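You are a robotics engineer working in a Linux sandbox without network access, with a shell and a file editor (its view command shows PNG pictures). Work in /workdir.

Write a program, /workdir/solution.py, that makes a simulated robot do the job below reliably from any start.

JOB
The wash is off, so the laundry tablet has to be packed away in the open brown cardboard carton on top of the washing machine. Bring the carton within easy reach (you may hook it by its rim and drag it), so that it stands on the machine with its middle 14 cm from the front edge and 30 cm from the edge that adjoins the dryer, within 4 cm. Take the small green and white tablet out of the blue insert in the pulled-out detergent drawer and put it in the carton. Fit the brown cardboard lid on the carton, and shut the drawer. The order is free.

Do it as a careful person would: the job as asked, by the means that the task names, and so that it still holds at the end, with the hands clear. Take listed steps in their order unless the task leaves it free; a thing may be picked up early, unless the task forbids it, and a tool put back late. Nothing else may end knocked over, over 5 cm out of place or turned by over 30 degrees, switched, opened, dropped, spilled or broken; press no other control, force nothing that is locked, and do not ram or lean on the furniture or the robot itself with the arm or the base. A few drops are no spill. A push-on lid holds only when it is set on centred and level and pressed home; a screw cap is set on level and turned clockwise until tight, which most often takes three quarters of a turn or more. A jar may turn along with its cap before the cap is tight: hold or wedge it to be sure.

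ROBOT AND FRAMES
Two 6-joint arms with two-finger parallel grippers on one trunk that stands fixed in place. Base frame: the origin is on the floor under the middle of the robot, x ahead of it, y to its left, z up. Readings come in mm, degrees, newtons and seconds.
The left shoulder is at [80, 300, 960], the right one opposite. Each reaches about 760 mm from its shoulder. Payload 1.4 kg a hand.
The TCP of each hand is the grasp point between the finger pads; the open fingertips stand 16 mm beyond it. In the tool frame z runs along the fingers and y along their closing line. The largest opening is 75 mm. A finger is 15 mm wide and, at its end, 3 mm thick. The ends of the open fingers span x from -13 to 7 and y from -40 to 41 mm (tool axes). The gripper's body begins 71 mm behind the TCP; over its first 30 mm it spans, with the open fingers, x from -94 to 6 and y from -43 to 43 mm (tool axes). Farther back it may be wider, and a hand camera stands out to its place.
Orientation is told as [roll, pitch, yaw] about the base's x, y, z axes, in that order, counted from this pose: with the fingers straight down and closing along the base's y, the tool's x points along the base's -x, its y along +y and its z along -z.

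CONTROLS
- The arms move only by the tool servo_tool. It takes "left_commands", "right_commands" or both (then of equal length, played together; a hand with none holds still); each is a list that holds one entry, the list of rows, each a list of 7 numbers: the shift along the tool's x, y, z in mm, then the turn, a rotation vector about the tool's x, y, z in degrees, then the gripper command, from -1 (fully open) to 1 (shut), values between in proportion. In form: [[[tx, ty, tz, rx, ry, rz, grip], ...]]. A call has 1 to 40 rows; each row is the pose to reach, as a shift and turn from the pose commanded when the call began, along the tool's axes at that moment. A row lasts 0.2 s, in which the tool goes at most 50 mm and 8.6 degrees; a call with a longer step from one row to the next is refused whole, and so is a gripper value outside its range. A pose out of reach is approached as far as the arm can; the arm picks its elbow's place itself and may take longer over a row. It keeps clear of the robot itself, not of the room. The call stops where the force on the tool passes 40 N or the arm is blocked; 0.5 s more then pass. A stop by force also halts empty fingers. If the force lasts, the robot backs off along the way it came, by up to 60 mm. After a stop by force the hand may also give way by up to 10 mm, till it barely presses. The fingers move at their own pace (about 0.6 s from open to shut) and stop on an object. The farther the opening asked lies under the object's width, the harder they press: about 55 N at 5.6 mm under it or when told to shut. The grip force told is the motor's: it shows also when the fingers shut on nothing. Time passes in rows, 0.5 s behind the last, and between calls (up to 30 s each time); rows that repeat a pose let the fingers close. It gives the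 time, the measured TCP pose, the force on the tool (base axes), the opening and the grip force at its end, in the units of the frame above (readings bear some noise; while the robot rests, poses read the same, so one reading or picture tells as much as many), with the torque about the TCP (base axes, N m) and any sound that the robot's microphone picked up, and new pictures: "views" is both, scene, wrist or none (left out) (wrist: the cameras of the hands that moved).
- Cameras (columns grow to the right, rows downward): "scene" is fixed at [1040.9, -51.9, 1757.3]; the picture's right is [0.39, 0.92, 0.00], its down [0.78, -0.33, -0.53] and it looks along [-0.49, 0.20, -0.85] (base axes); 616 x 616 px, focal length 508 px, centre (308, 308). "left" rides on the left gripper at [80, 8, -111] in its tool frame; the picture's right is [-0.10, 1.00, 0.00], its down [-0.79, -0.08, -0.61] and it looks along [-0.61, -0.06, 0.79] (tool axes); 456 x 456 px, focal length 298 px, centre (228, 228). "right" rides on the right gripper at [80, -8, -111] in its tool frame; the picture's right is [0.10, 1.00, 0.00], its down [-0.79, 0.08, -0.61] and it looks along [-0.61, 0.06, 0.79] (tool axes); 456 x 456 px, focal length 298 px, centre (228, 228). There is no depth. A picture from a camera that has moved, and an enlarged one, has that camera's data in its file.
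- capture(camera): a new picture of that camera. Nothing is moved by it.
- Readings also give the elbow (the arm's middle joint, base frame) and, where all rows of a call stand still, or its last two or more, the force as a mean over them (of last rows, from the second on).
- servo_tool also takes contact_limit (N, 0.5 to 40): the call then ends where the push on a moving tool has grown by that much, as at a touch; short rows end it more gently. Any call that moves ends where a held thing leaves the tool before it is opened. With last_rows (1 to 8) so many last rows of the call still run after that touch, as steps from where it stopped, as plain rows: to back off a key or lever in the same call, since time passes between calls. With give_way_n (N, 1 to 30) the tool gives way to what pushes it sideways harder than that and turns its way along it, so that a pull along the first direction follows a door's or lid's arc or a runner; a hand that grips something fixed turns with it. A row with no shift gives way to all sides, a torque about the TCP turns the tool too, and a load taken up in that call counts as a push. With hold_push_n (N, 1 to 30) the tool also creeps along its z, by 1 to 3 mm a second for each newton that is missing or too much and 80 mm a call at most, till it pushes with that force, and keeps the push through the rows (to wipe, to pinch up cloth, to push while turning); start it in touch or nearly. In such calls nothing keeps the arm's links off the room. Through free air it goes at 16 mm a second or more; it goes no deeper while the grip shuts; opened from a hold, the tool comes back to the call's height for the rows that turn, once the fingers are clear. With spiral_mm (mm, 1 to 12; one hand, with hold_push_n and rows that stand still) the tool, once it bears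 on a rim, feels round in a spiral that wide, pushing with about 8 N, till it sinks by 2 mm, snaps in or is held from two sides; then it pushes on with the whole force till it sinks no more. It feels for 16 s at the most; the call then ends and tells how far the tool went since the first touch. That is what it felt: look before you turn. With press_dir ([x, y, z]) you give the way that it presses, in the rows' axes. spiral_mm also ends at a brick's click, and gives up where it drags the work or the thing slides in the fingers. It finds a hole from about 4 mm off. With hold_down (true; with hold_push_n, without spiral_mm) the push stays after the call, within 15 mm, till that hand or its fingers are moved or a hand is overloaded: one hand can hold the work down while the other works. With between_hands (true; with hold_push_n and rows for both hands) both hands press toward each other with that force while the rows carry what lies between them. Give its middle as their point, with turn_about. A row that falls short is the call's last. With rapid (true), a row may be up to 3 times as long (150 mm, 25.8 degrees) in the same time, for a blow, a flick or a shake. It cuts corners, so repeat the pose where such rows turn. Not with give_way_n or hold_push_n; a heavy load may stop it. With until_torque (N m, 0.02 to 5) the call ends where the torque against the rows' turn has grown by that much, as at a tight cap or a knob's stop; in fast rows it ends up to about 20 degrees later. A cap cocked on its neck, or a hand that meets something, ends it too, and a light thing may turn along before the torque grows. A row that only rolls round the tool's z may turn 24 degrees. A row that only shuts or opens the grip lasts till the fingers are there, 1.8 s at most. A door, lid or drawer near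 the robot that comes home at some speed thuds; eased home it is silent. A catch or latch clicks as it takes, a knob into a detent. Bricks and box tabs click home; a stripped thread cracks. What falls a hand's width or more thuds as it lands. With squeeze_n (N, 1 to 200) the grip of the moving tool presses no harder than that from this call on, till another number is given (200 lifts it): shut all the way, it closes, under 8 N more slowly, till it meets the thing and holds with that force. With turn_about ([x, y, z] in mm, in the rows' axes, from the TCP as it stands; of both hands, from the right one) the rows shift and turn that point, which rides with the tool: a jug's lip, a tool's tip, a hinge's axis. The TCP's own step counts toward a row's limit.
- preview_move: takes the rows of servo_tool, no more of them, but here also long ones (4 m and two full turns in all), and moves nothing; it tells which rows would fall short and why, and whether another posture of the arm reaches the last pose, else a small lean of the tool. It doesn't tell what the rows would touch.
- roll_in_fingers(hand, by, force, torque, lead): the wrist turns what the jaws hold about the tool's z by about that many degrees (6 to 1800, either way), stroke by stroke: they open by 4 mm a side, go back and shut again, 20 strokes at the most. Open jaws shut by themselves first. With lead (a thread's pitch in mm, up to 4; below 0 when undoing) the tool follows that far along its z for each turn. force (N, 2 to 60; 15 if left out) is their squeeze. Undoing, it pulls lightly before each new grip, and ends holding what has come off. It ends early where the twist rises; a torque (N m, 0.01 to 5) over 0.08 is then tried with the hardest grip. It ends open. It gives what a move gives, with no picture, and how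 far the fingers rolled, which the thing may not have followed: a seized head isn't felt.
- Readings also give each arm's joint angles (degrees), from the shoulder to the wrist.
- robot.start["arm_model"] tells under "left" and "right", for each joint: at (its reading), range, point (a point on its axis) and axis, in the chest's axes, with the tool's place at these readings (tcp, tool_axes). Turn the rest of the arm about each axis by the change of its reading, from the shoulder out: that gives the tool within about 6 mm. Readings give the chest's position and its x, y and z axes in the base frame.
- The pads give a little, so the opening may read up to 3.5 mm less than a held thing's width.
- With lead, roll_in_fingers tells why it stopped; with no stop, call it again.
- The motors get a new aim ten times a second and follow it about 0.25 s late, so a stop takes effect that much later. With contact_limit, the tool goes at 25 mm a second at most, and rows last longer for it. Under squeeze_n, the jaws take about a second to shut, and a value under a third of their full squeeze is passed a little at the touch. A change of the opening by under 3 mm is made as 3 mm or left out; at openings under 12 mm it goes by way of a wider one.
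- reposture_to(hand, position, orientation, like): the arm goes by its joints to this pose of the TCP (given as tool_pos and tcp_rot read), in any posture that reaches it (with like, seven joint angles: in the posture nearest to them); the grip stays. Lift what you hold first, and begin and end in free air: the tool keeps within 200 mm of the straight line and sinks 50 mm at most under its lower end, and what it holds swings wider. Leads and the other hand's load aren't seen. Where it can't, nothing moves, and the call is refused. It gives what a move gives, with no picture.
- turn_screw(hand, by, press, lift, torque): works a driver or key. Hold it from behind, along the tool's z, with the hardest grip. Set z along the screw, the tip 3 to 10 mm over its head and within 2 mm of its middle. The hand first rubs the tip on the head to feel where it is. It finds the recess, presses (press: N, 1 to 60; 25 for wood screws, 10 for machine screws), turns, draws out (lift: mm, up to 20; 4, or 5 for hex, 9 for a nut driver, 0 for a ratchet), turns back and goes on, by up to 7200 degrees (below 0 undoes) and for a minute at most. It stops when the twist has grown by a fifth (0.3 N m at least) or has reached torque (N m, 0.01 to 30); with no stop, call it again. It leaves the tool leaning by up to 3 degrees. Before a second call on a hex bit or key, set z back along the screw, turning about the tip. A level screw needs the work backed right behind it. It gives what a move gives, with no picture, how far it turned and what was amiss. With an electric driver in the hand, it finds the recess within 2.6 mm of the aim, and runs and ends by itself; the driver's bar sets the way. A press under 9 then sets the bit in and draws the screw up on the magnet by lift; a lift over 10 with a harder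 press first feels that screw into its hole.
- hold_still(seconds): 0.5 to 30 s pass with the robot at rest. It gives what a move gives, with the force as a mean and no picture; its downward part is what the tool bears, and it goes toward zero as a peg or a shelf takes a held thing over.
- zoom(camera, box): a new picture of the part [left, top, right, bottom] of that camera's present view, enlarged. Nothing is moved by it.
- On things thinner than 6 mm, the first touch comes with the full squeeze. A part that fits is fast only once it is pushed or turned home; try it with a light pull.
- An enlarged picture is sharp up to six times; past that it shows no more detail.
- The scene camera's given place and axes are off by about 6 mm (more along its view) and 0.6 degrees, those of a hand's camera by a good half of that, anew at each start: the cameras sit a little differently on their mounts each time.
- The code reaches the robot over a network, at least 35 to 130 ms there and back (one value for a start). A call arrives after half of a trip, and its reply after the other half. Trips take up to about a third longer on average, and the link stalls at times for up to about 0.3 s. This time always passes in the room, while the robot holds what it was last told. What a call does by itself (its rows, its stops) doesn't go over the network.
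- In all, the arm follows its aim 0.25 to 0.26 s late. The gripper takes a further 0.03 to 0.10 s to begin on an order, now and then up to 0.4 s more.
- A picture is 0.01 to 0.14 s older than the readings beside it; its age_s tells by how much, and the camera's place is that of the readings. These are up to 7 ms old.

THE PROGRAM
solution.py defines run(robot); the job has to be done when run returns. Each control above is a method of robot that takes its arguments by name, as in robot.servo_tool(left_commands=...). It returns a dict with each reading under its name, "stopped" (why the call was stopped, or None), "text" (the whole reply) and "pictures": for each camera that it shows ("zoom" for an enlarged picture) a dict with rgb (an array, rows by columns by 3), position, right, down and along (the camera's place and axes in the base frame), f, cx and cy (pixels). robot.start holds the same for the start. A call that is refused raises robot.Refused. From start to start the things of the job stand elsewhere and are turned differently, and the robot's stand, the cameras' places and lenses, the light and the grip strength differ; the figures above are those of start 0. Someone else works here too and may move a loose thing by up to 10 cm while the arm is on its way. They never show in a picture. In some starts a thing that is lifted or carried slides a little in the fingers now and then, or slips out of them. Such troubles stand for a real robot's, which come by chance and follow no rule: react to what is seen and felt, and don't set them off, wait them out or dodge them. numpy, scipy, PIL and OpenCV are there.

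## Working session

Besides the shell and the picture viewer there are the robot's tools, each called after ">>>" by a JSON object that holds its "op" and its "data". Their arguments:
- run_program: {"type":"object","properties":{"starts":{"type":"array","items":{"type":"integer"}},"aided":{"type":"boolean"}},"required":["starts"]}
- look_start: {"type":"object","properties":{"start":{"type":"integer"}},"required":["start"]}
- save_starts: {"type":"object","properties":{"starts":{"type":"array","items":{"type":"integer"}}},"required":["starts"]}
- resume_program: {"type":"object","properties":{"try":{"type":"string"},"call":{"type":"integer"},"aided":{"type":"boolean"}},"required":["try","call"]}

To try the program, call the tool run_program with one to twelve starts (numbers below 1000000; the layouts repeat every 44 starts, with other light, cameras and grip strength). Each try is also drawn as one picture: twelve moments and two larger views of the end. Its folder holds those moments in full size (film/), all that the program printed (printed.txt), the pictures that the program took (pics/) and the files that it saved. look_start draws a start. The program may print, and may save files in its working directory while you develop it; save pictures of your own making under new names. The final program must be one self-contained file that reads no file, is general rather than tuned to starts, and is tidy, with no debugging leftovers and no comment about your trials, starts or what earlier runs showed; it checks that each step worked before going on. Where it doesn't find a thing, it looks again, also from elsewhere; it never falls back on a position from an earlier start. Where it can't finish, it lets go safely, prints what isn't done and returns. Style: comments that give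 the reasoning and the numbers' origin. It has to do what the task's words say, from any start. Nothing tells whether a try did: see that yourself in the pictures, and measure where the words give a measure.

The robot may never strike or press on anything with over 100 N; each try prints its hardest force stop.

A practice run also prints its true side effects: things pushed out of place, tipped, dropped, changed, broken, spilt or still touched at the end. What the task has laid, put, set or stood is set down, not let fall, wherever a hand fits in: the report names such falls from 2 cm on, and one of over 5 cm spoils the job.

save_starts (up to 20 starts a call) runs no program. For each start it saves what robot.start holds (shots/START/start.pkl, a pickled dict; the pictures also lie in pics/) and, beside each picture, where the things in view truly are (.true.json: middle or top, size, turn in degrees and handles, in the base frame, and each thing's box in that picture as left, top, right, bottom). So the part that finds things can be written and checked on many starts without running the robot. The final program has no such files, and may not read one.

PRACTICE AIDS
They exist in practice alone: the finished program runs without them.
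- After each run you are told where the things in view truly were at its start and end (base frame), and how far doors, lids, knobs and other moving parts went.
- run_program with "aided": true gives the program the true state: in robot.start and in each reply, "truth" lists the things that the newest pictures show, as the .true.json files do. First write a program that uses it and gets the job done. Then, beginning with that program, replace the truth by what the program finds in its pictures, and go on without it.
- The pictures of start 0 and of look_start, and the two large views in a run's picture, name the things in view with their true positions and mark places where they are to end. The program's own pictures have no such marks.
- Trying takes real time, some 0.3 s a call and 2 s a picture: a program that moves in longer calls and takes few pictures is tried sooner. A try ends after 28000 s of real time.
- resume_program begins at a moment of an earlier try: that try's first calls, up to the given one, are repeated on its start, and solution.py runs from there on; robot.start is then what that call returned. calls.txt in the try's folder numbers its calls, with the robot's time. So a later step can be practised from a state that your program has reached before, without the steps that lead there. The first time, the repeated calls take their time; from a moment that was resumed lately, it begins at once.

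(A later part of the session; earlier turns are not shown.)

View /workdir/dev/m.png

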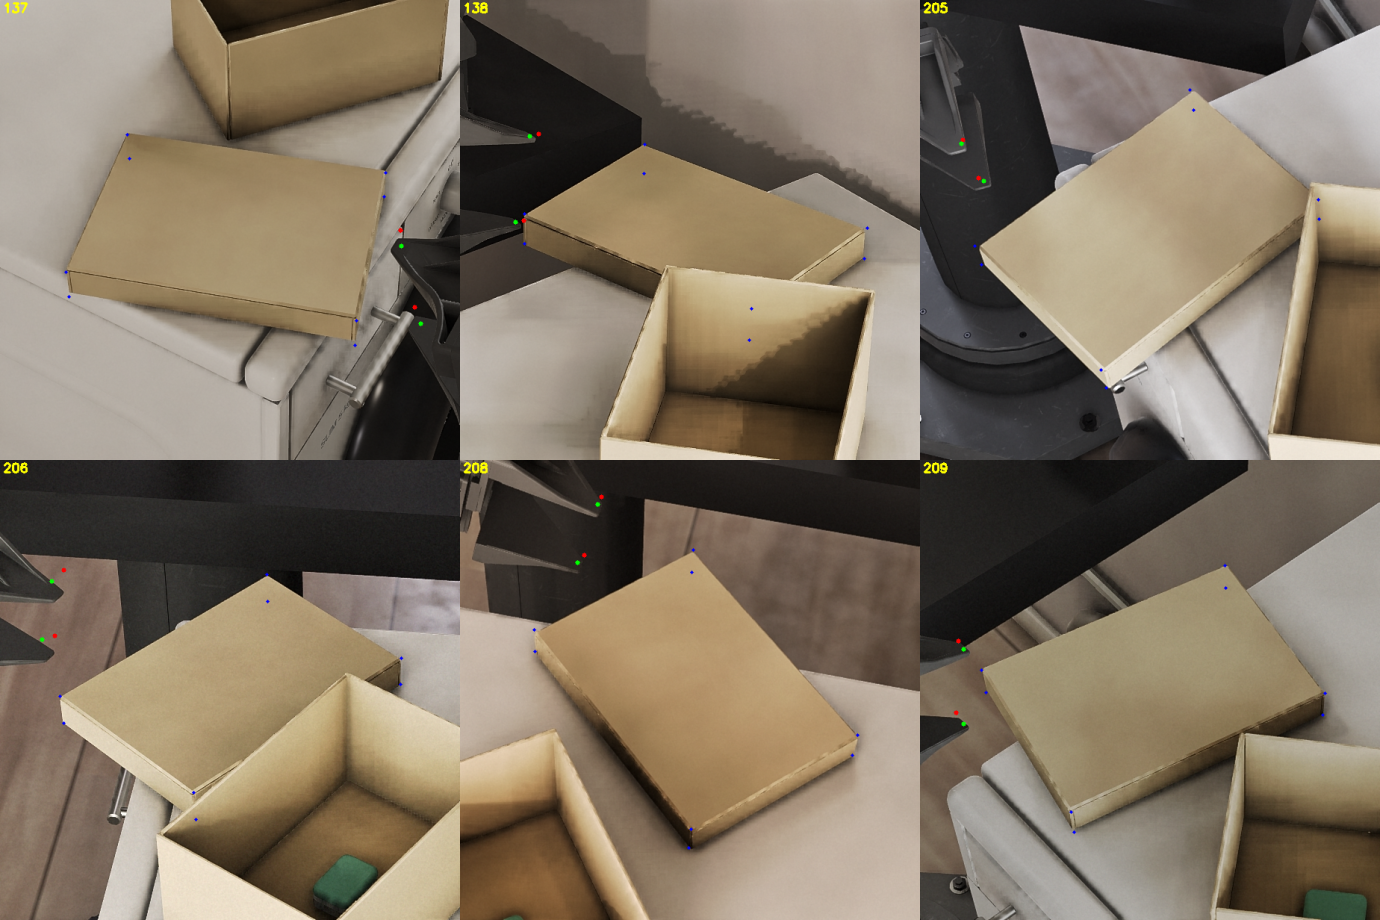

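```bash
cd /workdir; wc -l src/*.py; cat src/10_head.py src/70_job.py
```

```text
   160 src/10_head.py
   135 src/20_arm.py
   391 src/30_vision.py
   214 src/40_motion.py
   415 src/50_scene.py
   414 src/60_plan.py
   514 src/70_job.py
  2243 total
"""Pack the laundry tablet away in the carton on the washing machine.

The scene camera finds the machine, the carton, the lid, the soap and the tablet by fitting
their outlines to the picture.  Every hand pose is then chosen by a search over a kinematic
and a collision model of the arms, so nothing depends on where the robot stands.  The arms'
readings are off by up to 20 mm at the fingertips, so before each touch the hand's own camera
fits the same outlines and the aim is corrected by the difference.  After each step the scene
is looked at anew, and the next step follows from what is seen: that is both the check of the
last one and the answer to a slip, or to a thing that someone else has moved.

The lid is wider than the grip and lies closed side up.  It is therefore slid part way over an
edge of the machine and taken there between its top and the foot of its skirt.  It has only 1 mm
of play on the carton, less than the soft arms can keep to, so the carton itself guides it: the
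lid is laid on overhanging toward the hand, drawn sideways against one wall till its skirt falls
over the other too, and then pushed home like a sliding lid.

Lengths are in mm and angles in degrees.  A pose is a 4 x 4 matrix; stacks of them are worked
on at once.
"""
import itertools
from collections import namedtuple
from contextlib import contextmanager, suppress

import cv2
import numpy as np
from scipy.ndimage import gaussian_filter1d
from scipy.spatial.transform import Rotation

# Outer sizes of the loose things; each thing's frame lies at its middle.
CARTON = np.array([192.0, 132.0, 96.0])
LID = np.array([200.0, 140.0, 25.0])
SOAP = np.array([80.0, 52.0, 28.0])
TABLET = np.array([40.0, 28.0, 18.0])
INSERT = np.array([110.0, 110.0, 46.0])
CARD = 3.0                                  # thickness of the cardboard
BEVEL = 1.8                                 # its folds are round, so a top face ends this much sooner

# The machine's frame lies on the floor under the middle of the pulled-out insert; x runs along
# the front toward the dryer and y toward the wall.  Figures are triangulated from pictures.
TOP = 850.0                                 # height of the machine's top
RIM = TOP + CARTON[2]
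LEFT, RIGHT, FRONT, BACK = -103.0, 473.0, 85.0, 554.0
SHOULDER = 98.0                             # the front edge is rounded; the flat top begins here
WALL = 600.0
INSERT_FLOOR, INSERT_RIM, INSERT_HALF = 745.0, 745.0 + INSERT[2], INSERT[0] / 2
PANEL_FACE, PANEL_TOP, PANEL_HALF = -83.0, 819.0, 85.0      # the open drawer's front
DRAWER_TRAVEL = 170.0
GOAL = np.array([RIGHT + 6 - 300, SHOULDER + 140])          # 6: that edge is rounded too
GOAL_TOLERANCE = 40.0

# The robot's own cross beam, and its camera pole and column (x, radius, from z, to z).
BEAM = np.array([[-80.0, -434.0, 793.0], [161.0, 434.0, 859.0]])
POSTS = ((-46.0, 26.0, 900.0, 1400.0), (0.0, 85.0, 300.0, 600.0))
HANDS = ("left", "right")


class Setback(Exception):
    """A step didn't work out; the job looks again and plans anew."""


class Stopped(Setback):
    """A move was cut short by a force, or by the loss of what was held."""


class Unseen(Setback):
    """Something isn't to be seen; the arms make way for another look."""


# ---------------------------------------------------------------- poses

def shift(x=0.0, y=0.0, z=0.0):
    x, y, z = np.broadcast_arrays(x, y, z)
    pose = np.tile(np.eye(4), x.shape + (1, 1))
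    pose[..., :3, 3] = np.stack([x, y, z], -1)
    return pose


def turn(axis, angle):
    angle = np.radians(angle)
    i, j = {"x": (1, 2), "y": (2, 0), "z": (0, 1)}[axis]
    pose = np.tile(np.eye(4), np.shape(angle) + (1, 1))
    pose[..., i, i] = pose[..., j, j] = np.cos(angle)
    pose[..., j, i] = np.sin(angle)
    pose[..., i, j] = -np.sin(angle)
    return pose


def moved(vector):
    return shift(*np.moveaxis(np.asarray(vector, float), -1, 0))


def standing(x, y, z, yaw):
    return shift(x, y, z) @ turn("z", yaw)


def inverse(pose):
    back = np.swapaxes(pose, -1, -2).copy()
    back[..., 3, :3] = 0
    back[..., :3, 3] = -np.einsum("...ji,...j->...i", pose[..., :3, :3], pose[..., :3, 3])
    return back


def placed(pose, points):
    return np.asarray(points, float) @ np.swapaxes(pose[..., :3, :3], -1, -2) + pose[..., None, :3, 3]


def nudged(pose, step):
    """The pose shifted by step[:3] and turned about its own origin by step[3:], in base axes."""
    out = pose.copy()
    out[:3, :3] = Rotation.from_rotvec(step[3:], degrees=True).as_matrix() @ pose[:3, :3]
    out[:3, 3] += step[:3]
    return out


def step_between(a, b):
    spin = Rotation.from_matrix(b[:3, :3] @ a[:3, :3].T).as_rotvec(degrees=True)
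    return np.concatenate([b[:3, 3] - a[:3, 3], spin])


def yaw_of(pose):
    return np.degrees(np.arctan2(pose[..., 1, 0], pose[..., 0, 0]))


def wrapped(angle, period=360.0):
    return (angle + period / 2) % period - period / 2


def norm(vectors):
    return np.linalg.norm(vectors, axis=-1)


def combinations(*axes):
    return [grid.ravel() for grid in np.meshgrid(*axes, indexing="ij")]


def corners(size):
    return np.array(list(itertools.product((-0.5, 0.5), repeat=3))) * size


DOWN = np.diag([-1.0, 1.0, -1.0, 1.0])      # the tool's axes at roll, pitch, yaw = 0


def pointing(heading, dip, roll=0.0):
    """Tool axes with the fingers along a heading, dipped below the level and rolled about z."""
    return turn("z", heading) @ turn("y", np.subtract(dip, 90)) @ DOWN @ turn("z", roll)


SEAT = shift(z=(CARTON[2] - LID[2]) / 2 + CARD)             # the seated lid in the carton's frame
SKIRT = LID[2] - CARD


def askew(fall, offset, lift=0.0):
    """The lid off its seat, in the carton's frame; fall and offset are level vectors.

    It slopes by fall across the carton and lies lift above the rim at its lowest side or corner.
    """
    slope = np.degrees(np.arctan(fall / (CARTON - np.abs(offset))))
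    corner = np.sign(fall) * CARTON / 2 + [0, 0, LID[2] / 2 - CARD]
    return (SEAT @ moved(corner + [0, 0, lift]) @ turn("y", slope[..., 0]) @ turn("x", -slope[..., 1])
            @ moved(offset - corner))
# ---------------------------------------------------------------- the job

CARD_SQUEEZE, LID_SQUEEZE, TABLET_SQUEEZE = 15.0, 22.0, 20.0    # N; gentle, yet well over the weights
LID_SAGGED = LID[2] - 4                     # an opening under this tells that the lid has turned in the grip
SLIDE_PUSH, HOME_PUSH = 8.0, 12.0           # N; of a fingertip on the lid
DRAWER_PUSH = 34.0                          # N; a catch takes 25 at the most, the joints' friction 8
MOST_STEPS, MOST_SETBACKS, MOST_SHOVES = 40, 14, 6         # the job needs about 8 steps when all goes well


def within_reach(plan, what):
    if not np.isfinite(plan.cost):
        raise Setback(f"neither hand can reach {what}")
    return plan


class Job:
    """Looks, picks the step that is due, does it, and looks again, till nothing is left."""

    def __init__(self, robot):
        self.link = Link(robot)
        self.arms = {hand: Arm(self.link, hand) for hand in HANDS}
        self.scene = Scene(self.link, self.arms)
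        self.planner = Planner(self.scene, self.arms)
        self.rests, self.stance = {}, 0
        self.ready = self.pressed = False
        self.slide_push, self.shoves, self.last_side = SLIDE_PUSH, 0, np.zeros(3)
        self.errand = None                  # while something is carried: how to put it back

    # -- deciding

    def next_step(self):
        """The step that is due, with its arguments; None when the job is done."""
        scene = self.scene
        if not scene.packed:
            return (self.seek_tablet,) if scene.tablet is None else self.packing_step()
        if scene.drawer_out:
            return self.shut_drawer, within_reach(self.planner.push_drawer(), "the drawer")
        return self.closing_step() if scene.covered else self.covering_step()

    def as_far_as_can(self, action, way, plan_for):
        """A step for the whole way, else for its first part; the rest follows with a new grip."""
        for end in () if way is None else (len(way), 8, 6, 4):
            plan = plan_for(way[:end])
            if np.isfinite(plan.cost):
                return action, plan, way[:end]
        return None

    def carton_step(self, way):
        return self.as_far_as_can(self.drag_carton, way, self.planner.drag)

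    def lid_step(self, way):
        return self.as_far_as_can(self.slide_lid, way, self.planner.slide)

    def packing_step(self):
        scene, planner = self.scene, self.planner
        picks = [planner.pick_tablet(arm, scene.tablet) for arm in self.arms.values()]
        picks.sort(key=lambda pick: pick[0].cost)
        picks = [pick for pick in picks if pick[0].cost < picks[0][0].cost + 25]
        # A lid far out is fetched first, since the carton at its goal may bar the way to it.
        if min(norm(scene.lid[:2, 3] - arm_base(hand)[:2]) for hand in HANDS) > 620:
            step = self.lid_step(planner.clearing_way())
            if step:
                return step
        if not picks:
            raise Setback("neither hand can reach the tablet")
        puts = [planner.put_tablet(plan.arm, scene.carton, width + 16).cost for plan, width, _ in picks]
        direct = (self.pack_tablet, *picks[np.argmin(puts)]) if min(puts) < np.inf else None
        # Where the hand would be cramped in the carton, that is first brought nearer.
        step = direct if min(puts) < ROOMY else None
        step = (step or self.carton_step(planner.packing_way([(plan.arm, width + 16) for plan, width, _ in picks]))
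                or direct or self.relay_step(*picks[0]) or self.lid_step(planner.clearing_way()))
        if not step:
            raise Setback("no way is found to bring tablet and carton together")
        return step

    def relay_step(self, plan, width, play):
        """Where one hand reaches the tablet and only the other the carton, it is passed by way of the top."""
        scene, planner = self.scene, self.planner
        other = next(arm for arm in self.arms.values() if arm is not plan.arm)
        relay = planner.relay_tablet(plan, width + 16, other)
        if relay is None or norm(relay[-1, :3, 3] - scene.tablet[:3, 3]) < 40:
            return None
        if planner.put_tablet(other, scene.carton, TABLET[0] + 16).cost < np.inf:
            return self.pack_tablet, plan, width, play, relay
        return self.carton_step(planner.packing_way([(other, TABLET[0] + 16)], relay))

    def covering_step(self):
        scene, planner = self.scene, self.planner

        def carton_way(to, lid):
            return scene.way(scene.carton, to, CARTON, (lid, LID))

        def lid_way(to, carton):
            return scene.way(scene.lid, to, LID, (carton, CARTON))

        for pick, grasp, lid, carton in itertools.islice(planner.lid_plans(), 150):
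            if planner.lay_lid(pick.arm, grasp, scene.carton if carton is None else carton) is None:
                continue
            if lid is None and carton is None:
                return self.put_lid_on, pick, grasp
            # Where both have to move, one goes first, past the other, which must then have a way too.
            step = None
            if lid is not None and (carton is None or carton_way(carton, lid) is not None):
                step = self.lid_step(lid_way(lid, scene.carton))
            if not step and carton is not None and (lid is None or lid_way(lid, carton) is not None):
                step = self.carton_step(carton_way(carton, scene.lid))
            if not step and lid is not None and lid_way(lid, scene.carton) is None:
                step = self.carton_step(planner.yielding_way(lid))
            if step:
                return step
        raise Setback("no way is found to put the lid on")

    def closing_step(self):
        scene, planner = self.scene, self.planner
        if not scene.seated:
            return self.seating_step()
        if not self.pressed:
            return self.press_lid, within_reach(planner.slide((scene.carton @ SEAT)[None]), "the lid")
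        off = scene.off_goal(scene.carton)
        # Once it has been moved shut, the carton is left alone wherever it is surely good enough.
        if off < (GOOD_ENOUGH if self.shoves else NEAR_GOAL):
            return None
        self.shoves += 1
        seat = scene.carton @ SEAT
        goal = planner.on_machine(*GOAL[:, None], seat[2, 3], yaw_of(seat))[0]
        step = self.lid_step(scene.way(seat, goal, LID, None)) if self.shoves <= MOST_SHOVES else None
        if step is None and off > GOOD_ENOUGH:
            raise Setback("no way is found to bring the shut carton to its place")
        return step

    def seating_step(self):
        scene = self.scene
        offset = (inverse(scene.carton) @ scene.lid)[:3, 3]
        # Lying level on the rim, the lid has to go in from where it overhangs.
        sides = scene.low_sides() or [np.sign(offset[i]) * np.eye(3)[i] for i in (0, 1)]
        options = [(self.planner.nudge(scene.carton, scene.lid, side, max(side @ offset, 0) + 10), side)
                   for side in sides]
        # Two low sides take turns, since one may jam the other.
        plan, side = min(options, key=lambda option: option[0].cost + 100 * (option[1] @ self.last_side > 0))
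        self.last_side = side
        step = (self.nudge_lid, plan, side) if plan.cost < np.inf else self.lid_step(self.planner.seating_way(sides))
        if not step:
            raise Setback("neither hand can reach the lid's low side")
        return step

    # -- between the steps

    def stand_back(self):
        """Folds the empty arms away, out of the camera's sight; another stance gives it another view."""
        if self.errand:
            self.end_errand(done=False)
        for arm in self.arms.values():
            if arm.hand not in self.rests:
                self.rests[arm.hand] = self.planner.rest(arm)
            rest = self.rests[arm.hand][3 * self.stance % len(self.rests[arm.hand])]
            if norm(step_between(arm.aim, rest)) > 1:
                arm.travel(rest, self.scene.blocks(arm))

    def get_bearings(self):
        """The hands start low over the things; they rise by the shoulder alone before they swing."""
        scene = self.scene
        for arm in self.arms.values():
            scene.hand_view(arm)
            joints = arm_joints(arm.hand, arm.aim)
            joints[1] = max(joints[1] - 14, -40)
            arm.glide(arm_frames(arm.hand, joints)[3], pace=25)
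        if scene.locate():
            scene.carton, scene.lid = scene.sight_boxes()
            scene.sight_soap()
            self.stand_back()
            self.ready = scene.locate()
        if not self.ready:
            raise Unseen("the machine with its open drawer isn't to be seen")
< truncated lines 343-406 >
..., the lid swings down till its skirt lies flat between the fingers.

        Its lower end is stood where that lay before, and the hand comes down round it in an arc,
        bearing on it lightly; fingers that point upward help to start that.  Once the lid leans well,
        the fingers open, lest they squeeze it out, and the lower one lets it down.
        """
        length, angles = norm(across), np.radians(np.arange(90, 45, -10))
        axis = np.cross(across / length, [0, 0, 1])
        for rise in (24, 16, 8, 0):
            arc = [nudged(on, np.append((1 - np.cos(angle)) * across + [0, 0, np.sin(angle) * (length - 36)],
                                        np.sin(angle) * rise * axis)) for angle in angles]
            if joint_slack(arm_joints(arm.hand, np.array(arc))).min() > 0:
                break
        arm.glide(*(shift(z=RIM + length + 25 - pose[2, 3]) @ pose for pose in (arm.aim, arc[0])), pace=15)
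        arm.glide(*arc, pace=7)
        arm.grip(LID_GAP)
        arm.glide(shift(z=22) @ on, pace=7)

    # -- the steps

    def seek_tablet(self):
        """Where the scene camera can't see the tablet, a hand's camera looks from above."""
        scene = self.scene
        view, insert = scene.overview, scene.insert[:3, 3] - [0, 0, INSERT[2] / 2]
        rim = sorted(placed(scene.carton, corners(CARTON)[1::2]), key=view.depth)
        behind = [("carton", view.on_level(view.pixels(corner), TOP)) for corner in rim[1:]]
        for thing, place in (("insert", insert), ("carton", scene.carton[:3, 3] - [0, 0, 30]), *behind,
                             ("insert", insert + 45 * scene.machine[:3, 1])):
            plan = self.planner.peek(place)
            if np.isfinite(plan.cost):
                plan.arm.grip(WIDEST)
                plan.arm.travel(plan.poses[0], scene.blocks(plan.arm))
                view = scene.hand_view(plan.arm)
                scene.hand_error(plan.arm, view, thing, place)
                scene.note_tablet(scene.sight_tablet(view))
                if scene.tablet is not None:
                    return
        raise Unseen("the tablet isn't to be seen")

    def drag_carton(self, plan, way):
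        arm, scene = plan.arm, self.scene
        with self.visit(plan, WALL_GAP, "carton", lambda tool: backed(tool, 40, 35)) as (before, on, *_):
            arm.reach(before, on)
            arm.grip(0, squeeze_n=CARD_SQUEEZE)
            held = way @ inverse(way[0]) @ arm.pose
            scene.carton = way[-1]
            arm.glide(*(arm.offset(pose) for pose in held), pace=14)
            arm.settle(held[-1], within=4)
            # The closing fingers have shifted the carton by the arm's error, so the camera sees it home.
            for _ in range(2):
                now = scene.measure(way[-1], CARTON, SLID_SPREAD, [(scene.lid, LID)])
                if now is None or not 5 < displacement(now, way[-1]) < 60:
                    break
                arm.reach(way[-1] @ inverse(levelled(now, CARTON)) @ arm.pose)

    @contextmanager
    def pressing(self, plan, force):
        """A fingertip bears on the lid with about that force; yields the commands for its way."""
        arm, up, along = plan.arm, np.eye(3)[2], plan.poses[1, :3, 2]
        # Far out the arm gives way by 0.9 mm a newton, and the soft wrist by 3 more across the fingers.
        lever = np.clip(norm((plan.poses[1, :3, 3] - arm_base(arm.hand))[:2]) / 480, 0.7, 1)
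        give = force * (0.9 * lever ** 2 * up + 3.0 * (up - along[2] * along))
        with self.visit(plan, 0, "lid", lambda tool: moved(give + 34 * up) @ tool) as (_, *touch, _):
            arm.reach(shift(z=14) @ touch[0])
            commands = [moved(-give) @ arm.offset(pose) for pose in touch]
            arm.glide(commands[0], pace=7)
            lead = arm.aim[:3, 3] - arm.pose[:3, 3]
            yield commands
            # The arm is still bent by the friction and would fling the lid on as the finger lifts.
            arm.glide(moved((arm.pose[:3, 3] + lead - arm.aim[:3, 3]) * [1, 1, 0]) @ arm.aim, pace=12)

    def slide_lid(self, plan, way):
        """Slides the lid, and the carton if it is on that.  It lags, so the camera sees it home."""
        arm, scene = plan.arm, self.scene
        with self.pressing(plan, self.slide_push) as commands:
            for _ in range(6):
                start, was = arm.pose[:3, 3], scene.lid[:3, 3]
                arm.glide(*commands, pace=12)
                step = (arm.pose[:3, 3] - start) * [1, 1, 0]
                if not scene.follow_lid(step) or norm(scene.lid[:3, 3] - was) < 0.6 * norm(step) - 5:
                    self.slide_push = min(self.slide_push + 2, HOME_PUSH)
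                    raise arm.failure("the finger has slipped on the lid")
                miss = (way[-1, :3, 3] - scene.lid[:3, 3]) * [1, 1, 0]
                if not 5 < norm(miss) < 70:
                    break
                commands = [moved(miss) @ arm.aim]

    def nudge_lid(self, plan, side):
        """Pushes a low skirt in, by strokes, till the one opposite drops or the carton goes along instead."""
        arm, scene = plan.arm, self.scene
        start, level = scene.carton, not scene.low_sides()
        inward = -start[:3, :3] @ side
        with self.visit(plan, NUDGE_GAP, "lid", lambda tool: moved(-35 * inward) @ tool) as (clear, close, _):
            arm.reach(clear)
            arm.shun()                      # if it has to be done again, then in another way
            arm.glide(arm.offset(close), pace=8)
            for _ in range(5):
                # The skirt rises as it goes in; fingers that kept their height would jam it.
                stroke = max((scene.carton[:3, 3] - scene.lid[:3, 3]) @ inward, 0) + 8
                arm.glide(moved(stroke * (inward + [0, 0, 0.2])) @ arm.aim, pace=8)
                if not scene.measure_covered([scene.carton]) or scene.seated or displacement(scene.carton, start) > 12:
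                    break
                print("stroke", round(stroke), (inverse(scene.carton) @ scene.lid)[:3, 3].round())
                if not level and not any(low @ side > 0 for low in scene.low_sides()):
                    break

    def press_lid(self, plan):
        with self.pressing(plan, HOME_PUSH):
            self.pressed = True

    def pack_tablet(self, plan, width, play, relay=None):
        """Takes the tablet to the carton, or by the poses of a relay to where the other hand can get it."""
        arm, scene = plan.arm, self.scene
        above, near, on = self.approach_tablet(plan, width + play)
        self.take(arm, (near, on, above), width, TABLET_SQUEEZE, lambda: scene.blocks(arm))
        arm.load = np.array([[0, 0, TIP - 7, 20.0]])
        if relay is None:
            entry, *down = self.hold_tablet_over_carton(arm, width + 16)
        else:
            entry, *down = relay
            arm.travel(entry, scene.blocks(arm), pace=28)
        arm.reach(entry)
        arm.glide(*(arm.offset(pose) for pose in down), pace=8)
        arm.settle(down[-1], within=4, at_worst=22)         # the tablet may meet the floor early
        scene.packed = relay is None and arm.holding
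        arm.grip(width + 14)
        arm.glide(*(arm.offset(pose) for pose in [*down[-2::-1], entry]), pace=12)
        self.end_errand()

    def approach_tablet(self, plan, gap):
        """Like approach.  In the insert, that tells the hand's error better than the small tablet does."""
        arm, scene = plan.arm, self.scene
        expected = scene.tablet[:3, 3]
        arm.grip(gap)
        arm.travel(plan.poses[0], scene.blocks(arm))
        arm.settle(plan.poses[0])
        view, in_insert = scene.hand_view(arm), scene.in_drawer(expected)
        fix = scene.hand_error(arm, view, "insert" if in_insert else "tablet", expected)
        scene.tablet = None                 # whatever comes of this, it has to be found anew
        # From a flat hand the insert's wall hides the tablet, in part or wholly.
        seen, whole = scene.sight_tablet(view, 0.1), scene.sight_tablet(view, 0.72)
        if not in_insert if seen is None else norm(seen[:2, 3] - expected[:2]) > 28:
            raise arm.failure("the tablet isn't where it was")
        print("tablet off", None if seen is None else (seen[:3, 3] - expected).round(1), whole is not None)
        return moved(fix + (0 if whole is None else (whole[:3, 3] - expected) * [1, 1, 0])) @ plan.poses

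    def hold_tablet_over_carton(self, arm, gap):
        """Carries the tablet to where the carton now is; gives the poses from there to its floor."""
        scene = self.scene
        for _ in range(3):
            plan = self.planner.put_tablet(arm, scene.carton, gap)
            if not np.isfinite(plan.cost):
                break
            arm.travel(plan.poses[0], scene.blocks(arm), pace=28)
            if scene.stands_still("carton"):
                arm.settle(plan.poses[0])
                return moved(scene.hand_error(arm, scene.hand_view(arm), "carton", plan.poses[2, :3, 3])) @ plan.poses
            scene.find_carton()
        raise Setback("the carton has been moved too far to put the tablet in")

    def shut_drawer(self, plan):
        """Pushes the drawer in, and on till its catch is heard or the push is firm."""
        arm, scene = plan.arm, self.scene
        inward = scene.machine[:3, 1]
        with self.visit(plan, 0, "drawer", lambda _: moved(-45 * inward) @ arm.offset(arm.pose)) as (before, *_, home):
            arm.reach(before)
            at_home = arm.offset(home)
            # Fingers that point along the runners are stiff, so the robot's own force stop may come first.
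            with suppress(Stopped):
                reply = arm.glide(moved(-22 * inward) @ at_home, pace=9)
                for _ in range(22):
                    short = (home[:3, 3] - arm.pose[:3, 3]) @ inward
                    if norm(arm.force) > DRAWER_PUSH or ("heard" in reply and short < 20):
                        break
                    # The soft arm swerves under the push, so half of that is taken out at each step.
                    swerve = step_between(arm.pose, home)
                    swerve[:3] -= (swerve[:3] @ inward) * inward
                    step = 3 if norm(arm.force) > 24 else 6
                    reply = arm.glide(moved(step * inward) @ nudged(arm.aim, swerve / 2), pace=4)
            short = (home[:3, 3] - arm.pose[:3, 3]) @ inward
            print("drawer", short.round(1), arm.force.round(1))
            arm.glide(moved(-max(short + 10, 0) * inward) @ at_home)
            # The readings may be 15 mm off, and after a stop the hand gives way by 10.
            scene.drawer_out = 0 if short < 28 else short

    def put_lid_on(self, pick, grasp):
        arm, scene = pick.arm, self.scene
        grasps, outs, _ = self.planner.lid_grasps
        self.pressed = False
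        look, *poses = self.approach(pick, LID_GAP, "lid")
        arm.reach(look)
        self.take(arm, poses, LID[2], LID_SQUEEZE, lambda: scene.blocks(arm, lid=False),
                  across=-scene.lid[:3, :3] @ (outs[grasp] * LID))
        lid = scene.measure_held(pick.poses[2] @ inverse(poses[1]) @ arm.pose, inverse(grasps[grasp]),
                                 others=[(scene.carton, CARTON)])
        lids, held = self.hold_lid_over_carton(arm, grasp, inverse(arm.pose) @ lid)
        _, down, drawn, level = lids @ inverse(held)
        arm.reach(shift(z=24) @ down)
        arm.lower(down)
        arm.glide(arm.offset(drawn), arm.offset(level), pace=5)
        arm.grip(WIDEST)
        arm.trail = []
        arm.glide(moved(50 * lids[-1, :3, :3] @ outs[grasp]) @ arm.aim, pace=8)
        scene.lid = lids[-1]
        self.end_errand()

    def hold_lid_over_carton(self, arm, grasp, held):
        """Carries the lid to where the carton now is; gives its poses from there on, and that in the hand."""
        scene = self.scene
        x, y = combinations(np.linspace(-82, 82, 8), np.linspace(-52, 52, 6))
        for _ in range(3):
            lids = self.planner.lay_lid(arm, grasp, scene.carton)
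            if lids is None:
                break
            # The load is taken thicker than it is, since the arm sags on its way.
            arm.load = np.insert(placed(held, np.stack([x, y, 0 * x], -1)), 3, 27, 1)
            arm.travel(shift(z=15) @ lids[0] @ inverse(held), scene.blocks(arm, lid=False), pace=25)
            if arm.opening < LID_SAGGED:
                raise Setback("the lid has slipped in the fingers")
            arm.reach(lids[0] @ inverse(held))
            # The arm's error changes with its posture, so the lid is measured again where it counts.
            lid = scene.measure_held(arm.pose, held, behind=[(scene.carton, CARTON)])
            print("held change", step_between(arm.pose @ held, lid).round(1))
            held = inverse(arm.pose) @ lid
            now = scene.measure(scene.carton, CARTON, FLAT_SPREAD, [(lid, LID)])
            if now is not None and displacement(now, scene.carton) < 7:
                return lids, held
            scene.find_carton(lid)
            # An open carton is easily fetched back, a shut one isn't; but the lid needs its place to wait in.
            if (scene.off_stage(scene.carton) > 25 and scene.beyond_goal(scene.carton) > -20
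                    and footprint_gap(scene.carton, CARTON, scene.lid, LID) > 12):
                break
        raise Setback("the carton has been moved too far to put the lid on")

    # -- all of it

    def advance(self):
        """Looks and does one step; tells whether there was one left."""
        scene = self.scene
        if not self.ready:
            self.get_bearings()
        self.stand_back()
        scene.survey()
        scene.check_drawer()
        if not scene.covered:
            scene.find_tablet()
        step = self.next_step()
        if step is not None:
            action, *arguments = step
            action(*arguments)
        return step is not None

    def work(self):
        setbacks = 0
        for _ in range(MOST_STEPS):
            try:
                if setbacks == MOST_SETBACKS or not self.advance():
                    break
            except Setback as setback:
                print("Setback:", setback)
                setbacks += 1
                self.stance += isinstance(setback, Unseen)
        if self.ready:
            with suppress(Setback):
                self.stand_back()
        self.report()

    def report(self):
        scene = self.scene
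        placed_well = scene.carton is not None and scene.off_goal(scene.carton) < GOAL_TOLERANCE
        parts = (("the tablet isn't in the carton", scene.packed), ("the drawer isn't shut", not scene.drawer_out),
                 ("the lid isn't home", self.pressed and scene.seated), ("the carton isn't in its place", placed_well))
        missing = [words for words, done in parts if not done]
        print("Not done: " + "; ".join(missing) if missing else "Done.")


def run(robot):
    Job(robot).work()
```

```bash
cd /workdir; sed -n 178,252p src/70_job.py; cat src/40_motion.py
```

```text
        arm.grip(gap)
        arm.travel(plan.poses[0], scene.blocks(arm))
        if not scene.stands_still(thing):
            raise Setback(f"the {thing} has been moved")
        arm.settle(plan.poses[0])
        return moved(scene.hand_error(arm, scene.hand_view(arm), thing, plan.poses[1, :3, 3])) @ plan.poses

    @contextmanager
    def visit(self, plan, gap, thing, leave):
        """Approaches a thing and, whatever happens there, takes the hand away empty."""
        arm, poses = plan.arm, self.approach(plan, gap, thing)
        try:
            yield poses
        finally:
            if arm.gap != gap:
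                arm.grip(gap)
            arm.glide(leave(arm.aim), pace=15)

    def take(self, arm, poses, width, squeeze, blocks, across=None):
        """Takes a thing by the poses (before, on, lifted), and notes how to put it back.

        For the lid, across leads from the side that is held to the far one.
        """
        before, on, lifted = poses
        gap = arm.gap
        arm.reach(before)
        before = arm.aim                    # noted in free air, since a touch spoils the command's lead
        try:
            arm.reach(on)
            on = arm.aim
            arm.grip(0, squeeze_n=squeeze)
            if abs(arm.opening - width) > 7:
                raise arm.failure("the fingers missed")
            arm.glide(nudged(lifted, step_between(poses[0], before)))
            arm.settle(lifted, within=8, at_worst=np.inf)
        except Setback:
            arm.grip(gap)
            arm.glide(before)
            raise
        arm.trail = [arm.aim]
        self.errand = arm, gap, (before, on, arm.aim), blocks, across

    def end_errand(self, done=True):
        """After a setback the hand goes back the way it came, and what it holds goes back to its place."""
        arm, gap, (before, on, lifted), blocks, across = self.errand
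        if not done:
            trail, arm.trail = arm.trail, []
            arm.glide(arm.aim, *trail[::-1], pace=20)
        if arm.holding:
            if across is not None and arm.opening < LID_SAGGED:
                self.right_lid(arm, on, across)
            else:
                arm.travel(lifted, blocks(), pace=25)
            arm.glide(on)
            arm.grip(gap)
            arm.glide(before)
        self.errand, arm.load = None, arm.load[:0]

    def right_lid(self, arm, on, across):
        """If the grip loosens, the lid swings down till its skirt lies flat between the fingers.

        Its lower end is stood where that lay before, and the hand comes down round it in an arc,
        bearing on it lightly; fingers that point upward help to start that.  Once the lid leans well,
        the fingers open, lest they squeeze it out, and the lower one lets it down.
        """
        length, angles = norm(across), np.radians(np.arange(90, 45, -10))
        axis = np.cross(across / length, [0, 0, 1])
        for rise in (24, 16, 8, 0):
            arc = [nudged(on, np.append((1 - np.cos(angle)) * across + [0, 0, np.sin(angle) * (length - 36)],
                                        np.sin(angle) * rise * axis)) for angle in angles]
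            if joint_slack(arm_joints(arm.hand, np.array(arc))).min() > 0:
                break
        arm.glide(*(shift(z=RIM + length + 25 - pose[2, 3]) @ pose for pose in (arm.aim, arc[0])), pace=15)
        arm.glide(*arc, pace=7)
        arm.grip(LID_GAP)
# ---------------------------------------------------------------- moving

def tight(margin, roomy):
    """The cost of a margin: 0 from roomy on, 10 at none, infinite below."""
    return np.where(margin >= 0, 10 * np.maximum(1 - margin / roomy, 0) ** 2, np.inf)


class Link:
    """The robot, and its latest readings."""

    def __init__(self, robot):
        self.robot, self.readings = robot, robot.start

    def call(self, name, **arguments):
        try:
            reply = getattr(self.robot, name)(**arguments)
        except self.robot.Refused as refusal:
            raise Setback(f"{name} was refused: {refusal}")
        if "left_tool_pos" in reply:
            self.readings = reply
        return reply


class Arm:
    """One arm.  Rows count from the commanded pose, which isn't read back, so it is kept here."""

    def __init__(self, link, hand):
        self.link, self.hand = link, hand
        self.aim, self.gap = self.pose, min(self.opening, WIDEST)
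        self.load = np.zeros((0, 4))        # balls in the tool's frame that fill what is carried
        self.trail = [self.aim]             # the poses commanded since the hand was last in free air
        self.shunned = np.zeros((0, 6))     # joints at which something went wrong

    @property
    def pose(self):
        roll, pitch, yaw = self.link.readings[self.hand + "_tcp_rot"]
        return (moved(self.link.readings[self.hand + "_tool_pos"])
                @ turn("z", yaw) @ turn("y", pitch) @ turn("x", roll) @ DOWN)

    @property
    def opening(self):
        return self.link.readings[self.hand + "_finger_gap"]

    @property
    def force(self):
        return np.array(self.link.readings[self.hand + "_wrist_force"])

    @property
    def holding(self):
        return self.gap == 0 and self.opening > 1.3         # a 3 mm card reads about 2 between the pads

    def shun(self):
        """Later plans keep away from this posture if they can."""
        self.shunned = np.vstack([self.shunned, arm_joints(self.hand, self.pose)])

    def failure(self, reason, kind=Setback):
        """A setback to be raised, for which this posture is to blame."""
        self.shun()
        return kind(reason)

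    def balls(self):
        return arm_balls(self.hand, arm_joints(self.hand, self.pose), self.opening)

    def hull(self):
        """The arm as blocks, for the other one to keep clear of."""
        swing = turn("z", arm_joints(self.hand, self.pose)[0])
        centres, radii = self.balls()
        low, high = (placed(inverse(swing), centres) + side * radii[:, None] for side in (-1, 1))
        return [block(low[limb].min(0), high[limb].max(0), swing) for limb in LIMBS]

    def play(self, poses, **options):
        """Runs through the poses, one a row, and gives the last reply."""
        # A row beyond the arm's stretch would end the call, so it is drawn in.
        poses = arm_frames(self.hand, arm_joints(self.hand, np.array(poses)))[3]
        for first in range(0, len(poses), 40):
            part = poses[first:first + 40]
            steps = inverse(self.aim) @ part
            rows = np.column_stack([steps[:, :3, 3], Rotation.from_matrix(steps[:, :3, :3]).as_rotvec(degrees=True),
                                    np.full(len(part), 1 - 2 * self.gap / WIDEST)])
            reply = self.link.call("servo_tool", **{self.hand + "_commands": [rows.tolist()]}, **options)
            fell_short = "out of reach" in reply["text"] and norm(part[-1, :3, 3] - self.pose[:3, 3]) > 35
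            if reply["stopped"] or fell_short:
                self.aim = self.pose
                raise self.failure(reply["stopped"] or "the hand fell short", Stopped)
            self.aim = part[-1]
            self.trail += list(part)
        return reply

    def glide(self, *goals, pace=10.0):
        """Goes straight from pose to pose, by pace mm a row at most."""
        poses = [self.aim]
        for goal in goals:
            start, step = poses[-1], step_between(poses[-1], goal)
            count = int(max(norm(step[:3]) / pace, norm(step[3:]) / min(pace / 4, 7))) + 1
            poses += [nudged(start, step * (i + 1) / count) for i in range(count)]
        return self.play(poses[1:])

    def offset(self, goal):
        """The command for a goal near by: it keeps the present lead of the command over the tool."""
        return nudged(goal, step_between(self.pose, self.aim))

    def settle(self, goal, within=2.5, at_worst=13.0):
        """Takes out what the soft joints left over; far out and loaded they sag by up to 25 mm."""
        for _ in range(3):
            miss = step_between(self.pose, goal)
            if norm(miss[:3]) < within and norm(miss[3:]) < within / 2:
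                return
            aim = nudged(self.aim, 0.85 * miss)
            lead = aim[:3, 3] - goal[:3, 3]
            self.glide(moved(lead * (32 / max(norm(lead), 32) - 1)) @ aim)
        if norm(goal[:3, 3] - self.pose[:3, 3]) > at_worst:
            raise self.failure("something holds the hand back")

    def reach(self, *goals):
        """Goes slowly through poses near by and settles on the last."""
        self.glide(*(self.offset(goal) for goal in goals), pace=8)
        self.settle(goals[-1])

    def lower(self, goal):
        """Goes down to a pose where it may touch, and makes up for the friction that holds it short."""
        self.glide(self.offset(goal), pace=5)
        for _ in range(2):
            short = self.pose[2, 3] - goal[2, 3]
            if short > 2:
                self.glide(shift(z=-short) @ self.aim, pace=5)

    def grip(self, gap, **options):
        self.gap = gap
        return self.play([self.aim], **options)

    def clearance(self, joints, blocks, gap, skip=()):
        """The least distance of the arm from the blocks."""
        centres, radii = arm_balls(self.hand, joints, gap)
        radii[list(skip)] = -1000
        return (distance_to(blocks, centres) - radii).min(-1)

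    def laden_clearances(self, joints, blocks):
        """The distance from each block, with the fingers as they are and with what they carry."""
        centres, radii = arm_balls(self.hand, joints, self.gap)
        centres = np.concatenate([centres, placed(arm_frames(self.hand, joints)[3], self.load[:, :3])], -2)
        radii = np.append(radii, self.load[:, 3])
        return np.stack([(distance_to([one], centres) - radii).min(-1) for one in blocks], -1)

    def rate(self, paths, blocks, gap, spare, slack=0.0, skip=()):
        """A cost for each path (..., poses, 4, 4): 0 if it is roomy, infinite if it can't be run.

        It needs spare mm to all blocks and slack degrees to all joint limits.
        """
        joints = arm_joints(self.hand, paths)
        free = joint_slack(joints).min(-1) - slack
        able = (free > 0) & (np.abs(np.diff(joints, axis=-2)).max((-2, -1), initial=0) < 70)
        cost = np.where(able, tight(free, 20), np.inf)
        for failed in self.shunned:
            cost += 20 * (np.abs(joints - failed).max(-1) < 10).any(-1)
        if blocks and able.any():
            cost[able] += tight(self.clearance(joints[able], blocks, gap, skip).min(-1) - spare, 15)
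        return cost

    def routes(self, start, goal):
        """Ways from joints to joints, the likeliest first: straight up and over, swung over, at random."""
        heights = np.array([0, 40, 80, 130])
        raised = arm_joints(self.hand, shift(z=heights) @ arm_frames(self.hand, np.array([[start], [goal]]))[3])
        for a, b in sorted(itertools.product(range(len(heights)), repeat=2), key=sum):
            yield np.array([start, raised[0, a], raised[1, b], goal])
        lift = np.array([0, -1.0, 0, 0, 0, 0])
        for a, b in sorted(itertools.product((0, 10, 18, 30, 45), repeat=2), key=sum):
            yield np.array([start, start + a * lift, goal + b * lift, goal])
        rng = np.random.default_rng(0)
        for width in np.linspace(5, 35, 400):
            yield np.array([start, *(end + width * (lift + 0.7 * rng.normal(size=6)) for end in (start, goal)), goal])

    def clear_route(self, goal, blocks):
        """A route with 35 mm to spare, for sag and error, or else the roomiest.  A block that is nearer
        than that at the start or the goal only has to be left behind steadily."""
        ends = arm_joints(self.hand, np.array([self.aim, goal]))
        spare = self.laden_clearances(ends, blocks)
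        low, high = np.minimum(JOINT_LOW, ends.min(0)), np.maximum(JOINT_HIGH, ends.max(0))
        best, most = None, 5.0
        for tried, route in enumerate(self.routes(*ends)):
            route = np.clip(route, low, high)
            joints = np.concatenate([np.linspace(a, b, int(np.abs(b - a).max() / 1.5) + 2)
                                     for a, b in zip(route, route[1:])])
            if joint_slack(joints).min() < min(joint_slack(ends).min(), 0) - 1:
                continue
            tips = arm_frames(self.hand, joints)[3][:, :3, 3]
            way = np.cumsum(np.append(0, norm(np.diff(tips, axis=0))))[:, None]
            due = np.minimum(spare[0] + 0.1 * way, spare[1] + 0.1 * (way[-1] - way)) - 4
            clear = self.laden_clearances(joints, blocks)
            room = clear.min(initial=np.inf, where=clear < due)
            if room > most:
                best, most = route, room
            if most >= max(35 - tried / 5, 18):
                break
        if best is None:
            raise Setback(f"the {self.hand} arm has no clear way")
        return best

    def travel(self, goal, blocks, pace=36.0):
        """Goes to a pose through free air."""
        route = self.clear_route(goal, blocks)
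        rows = []
        for a, b in zip(route, route[1:]):
            count = 1
            while np.abs(b - a).max() > 0.01:
                leg = arm_frames(self.hand, np.linspace(a, b, count + 1))[3]
                steps = np.array([step_between(p, q) for p, q in zip(leg, leg[1:])])
                if norm(steps[:, :3]).max() < pace and norm(steps[:, 3:]).max() < pace / 4.5:
                    rows += [*leg[1:], leg[-1]]             # the repeated row keeps the corner
                    break
                count += 1
        try:
            self.play(rows or [goal])
        finally:
            self.trail = [self.aim]
```

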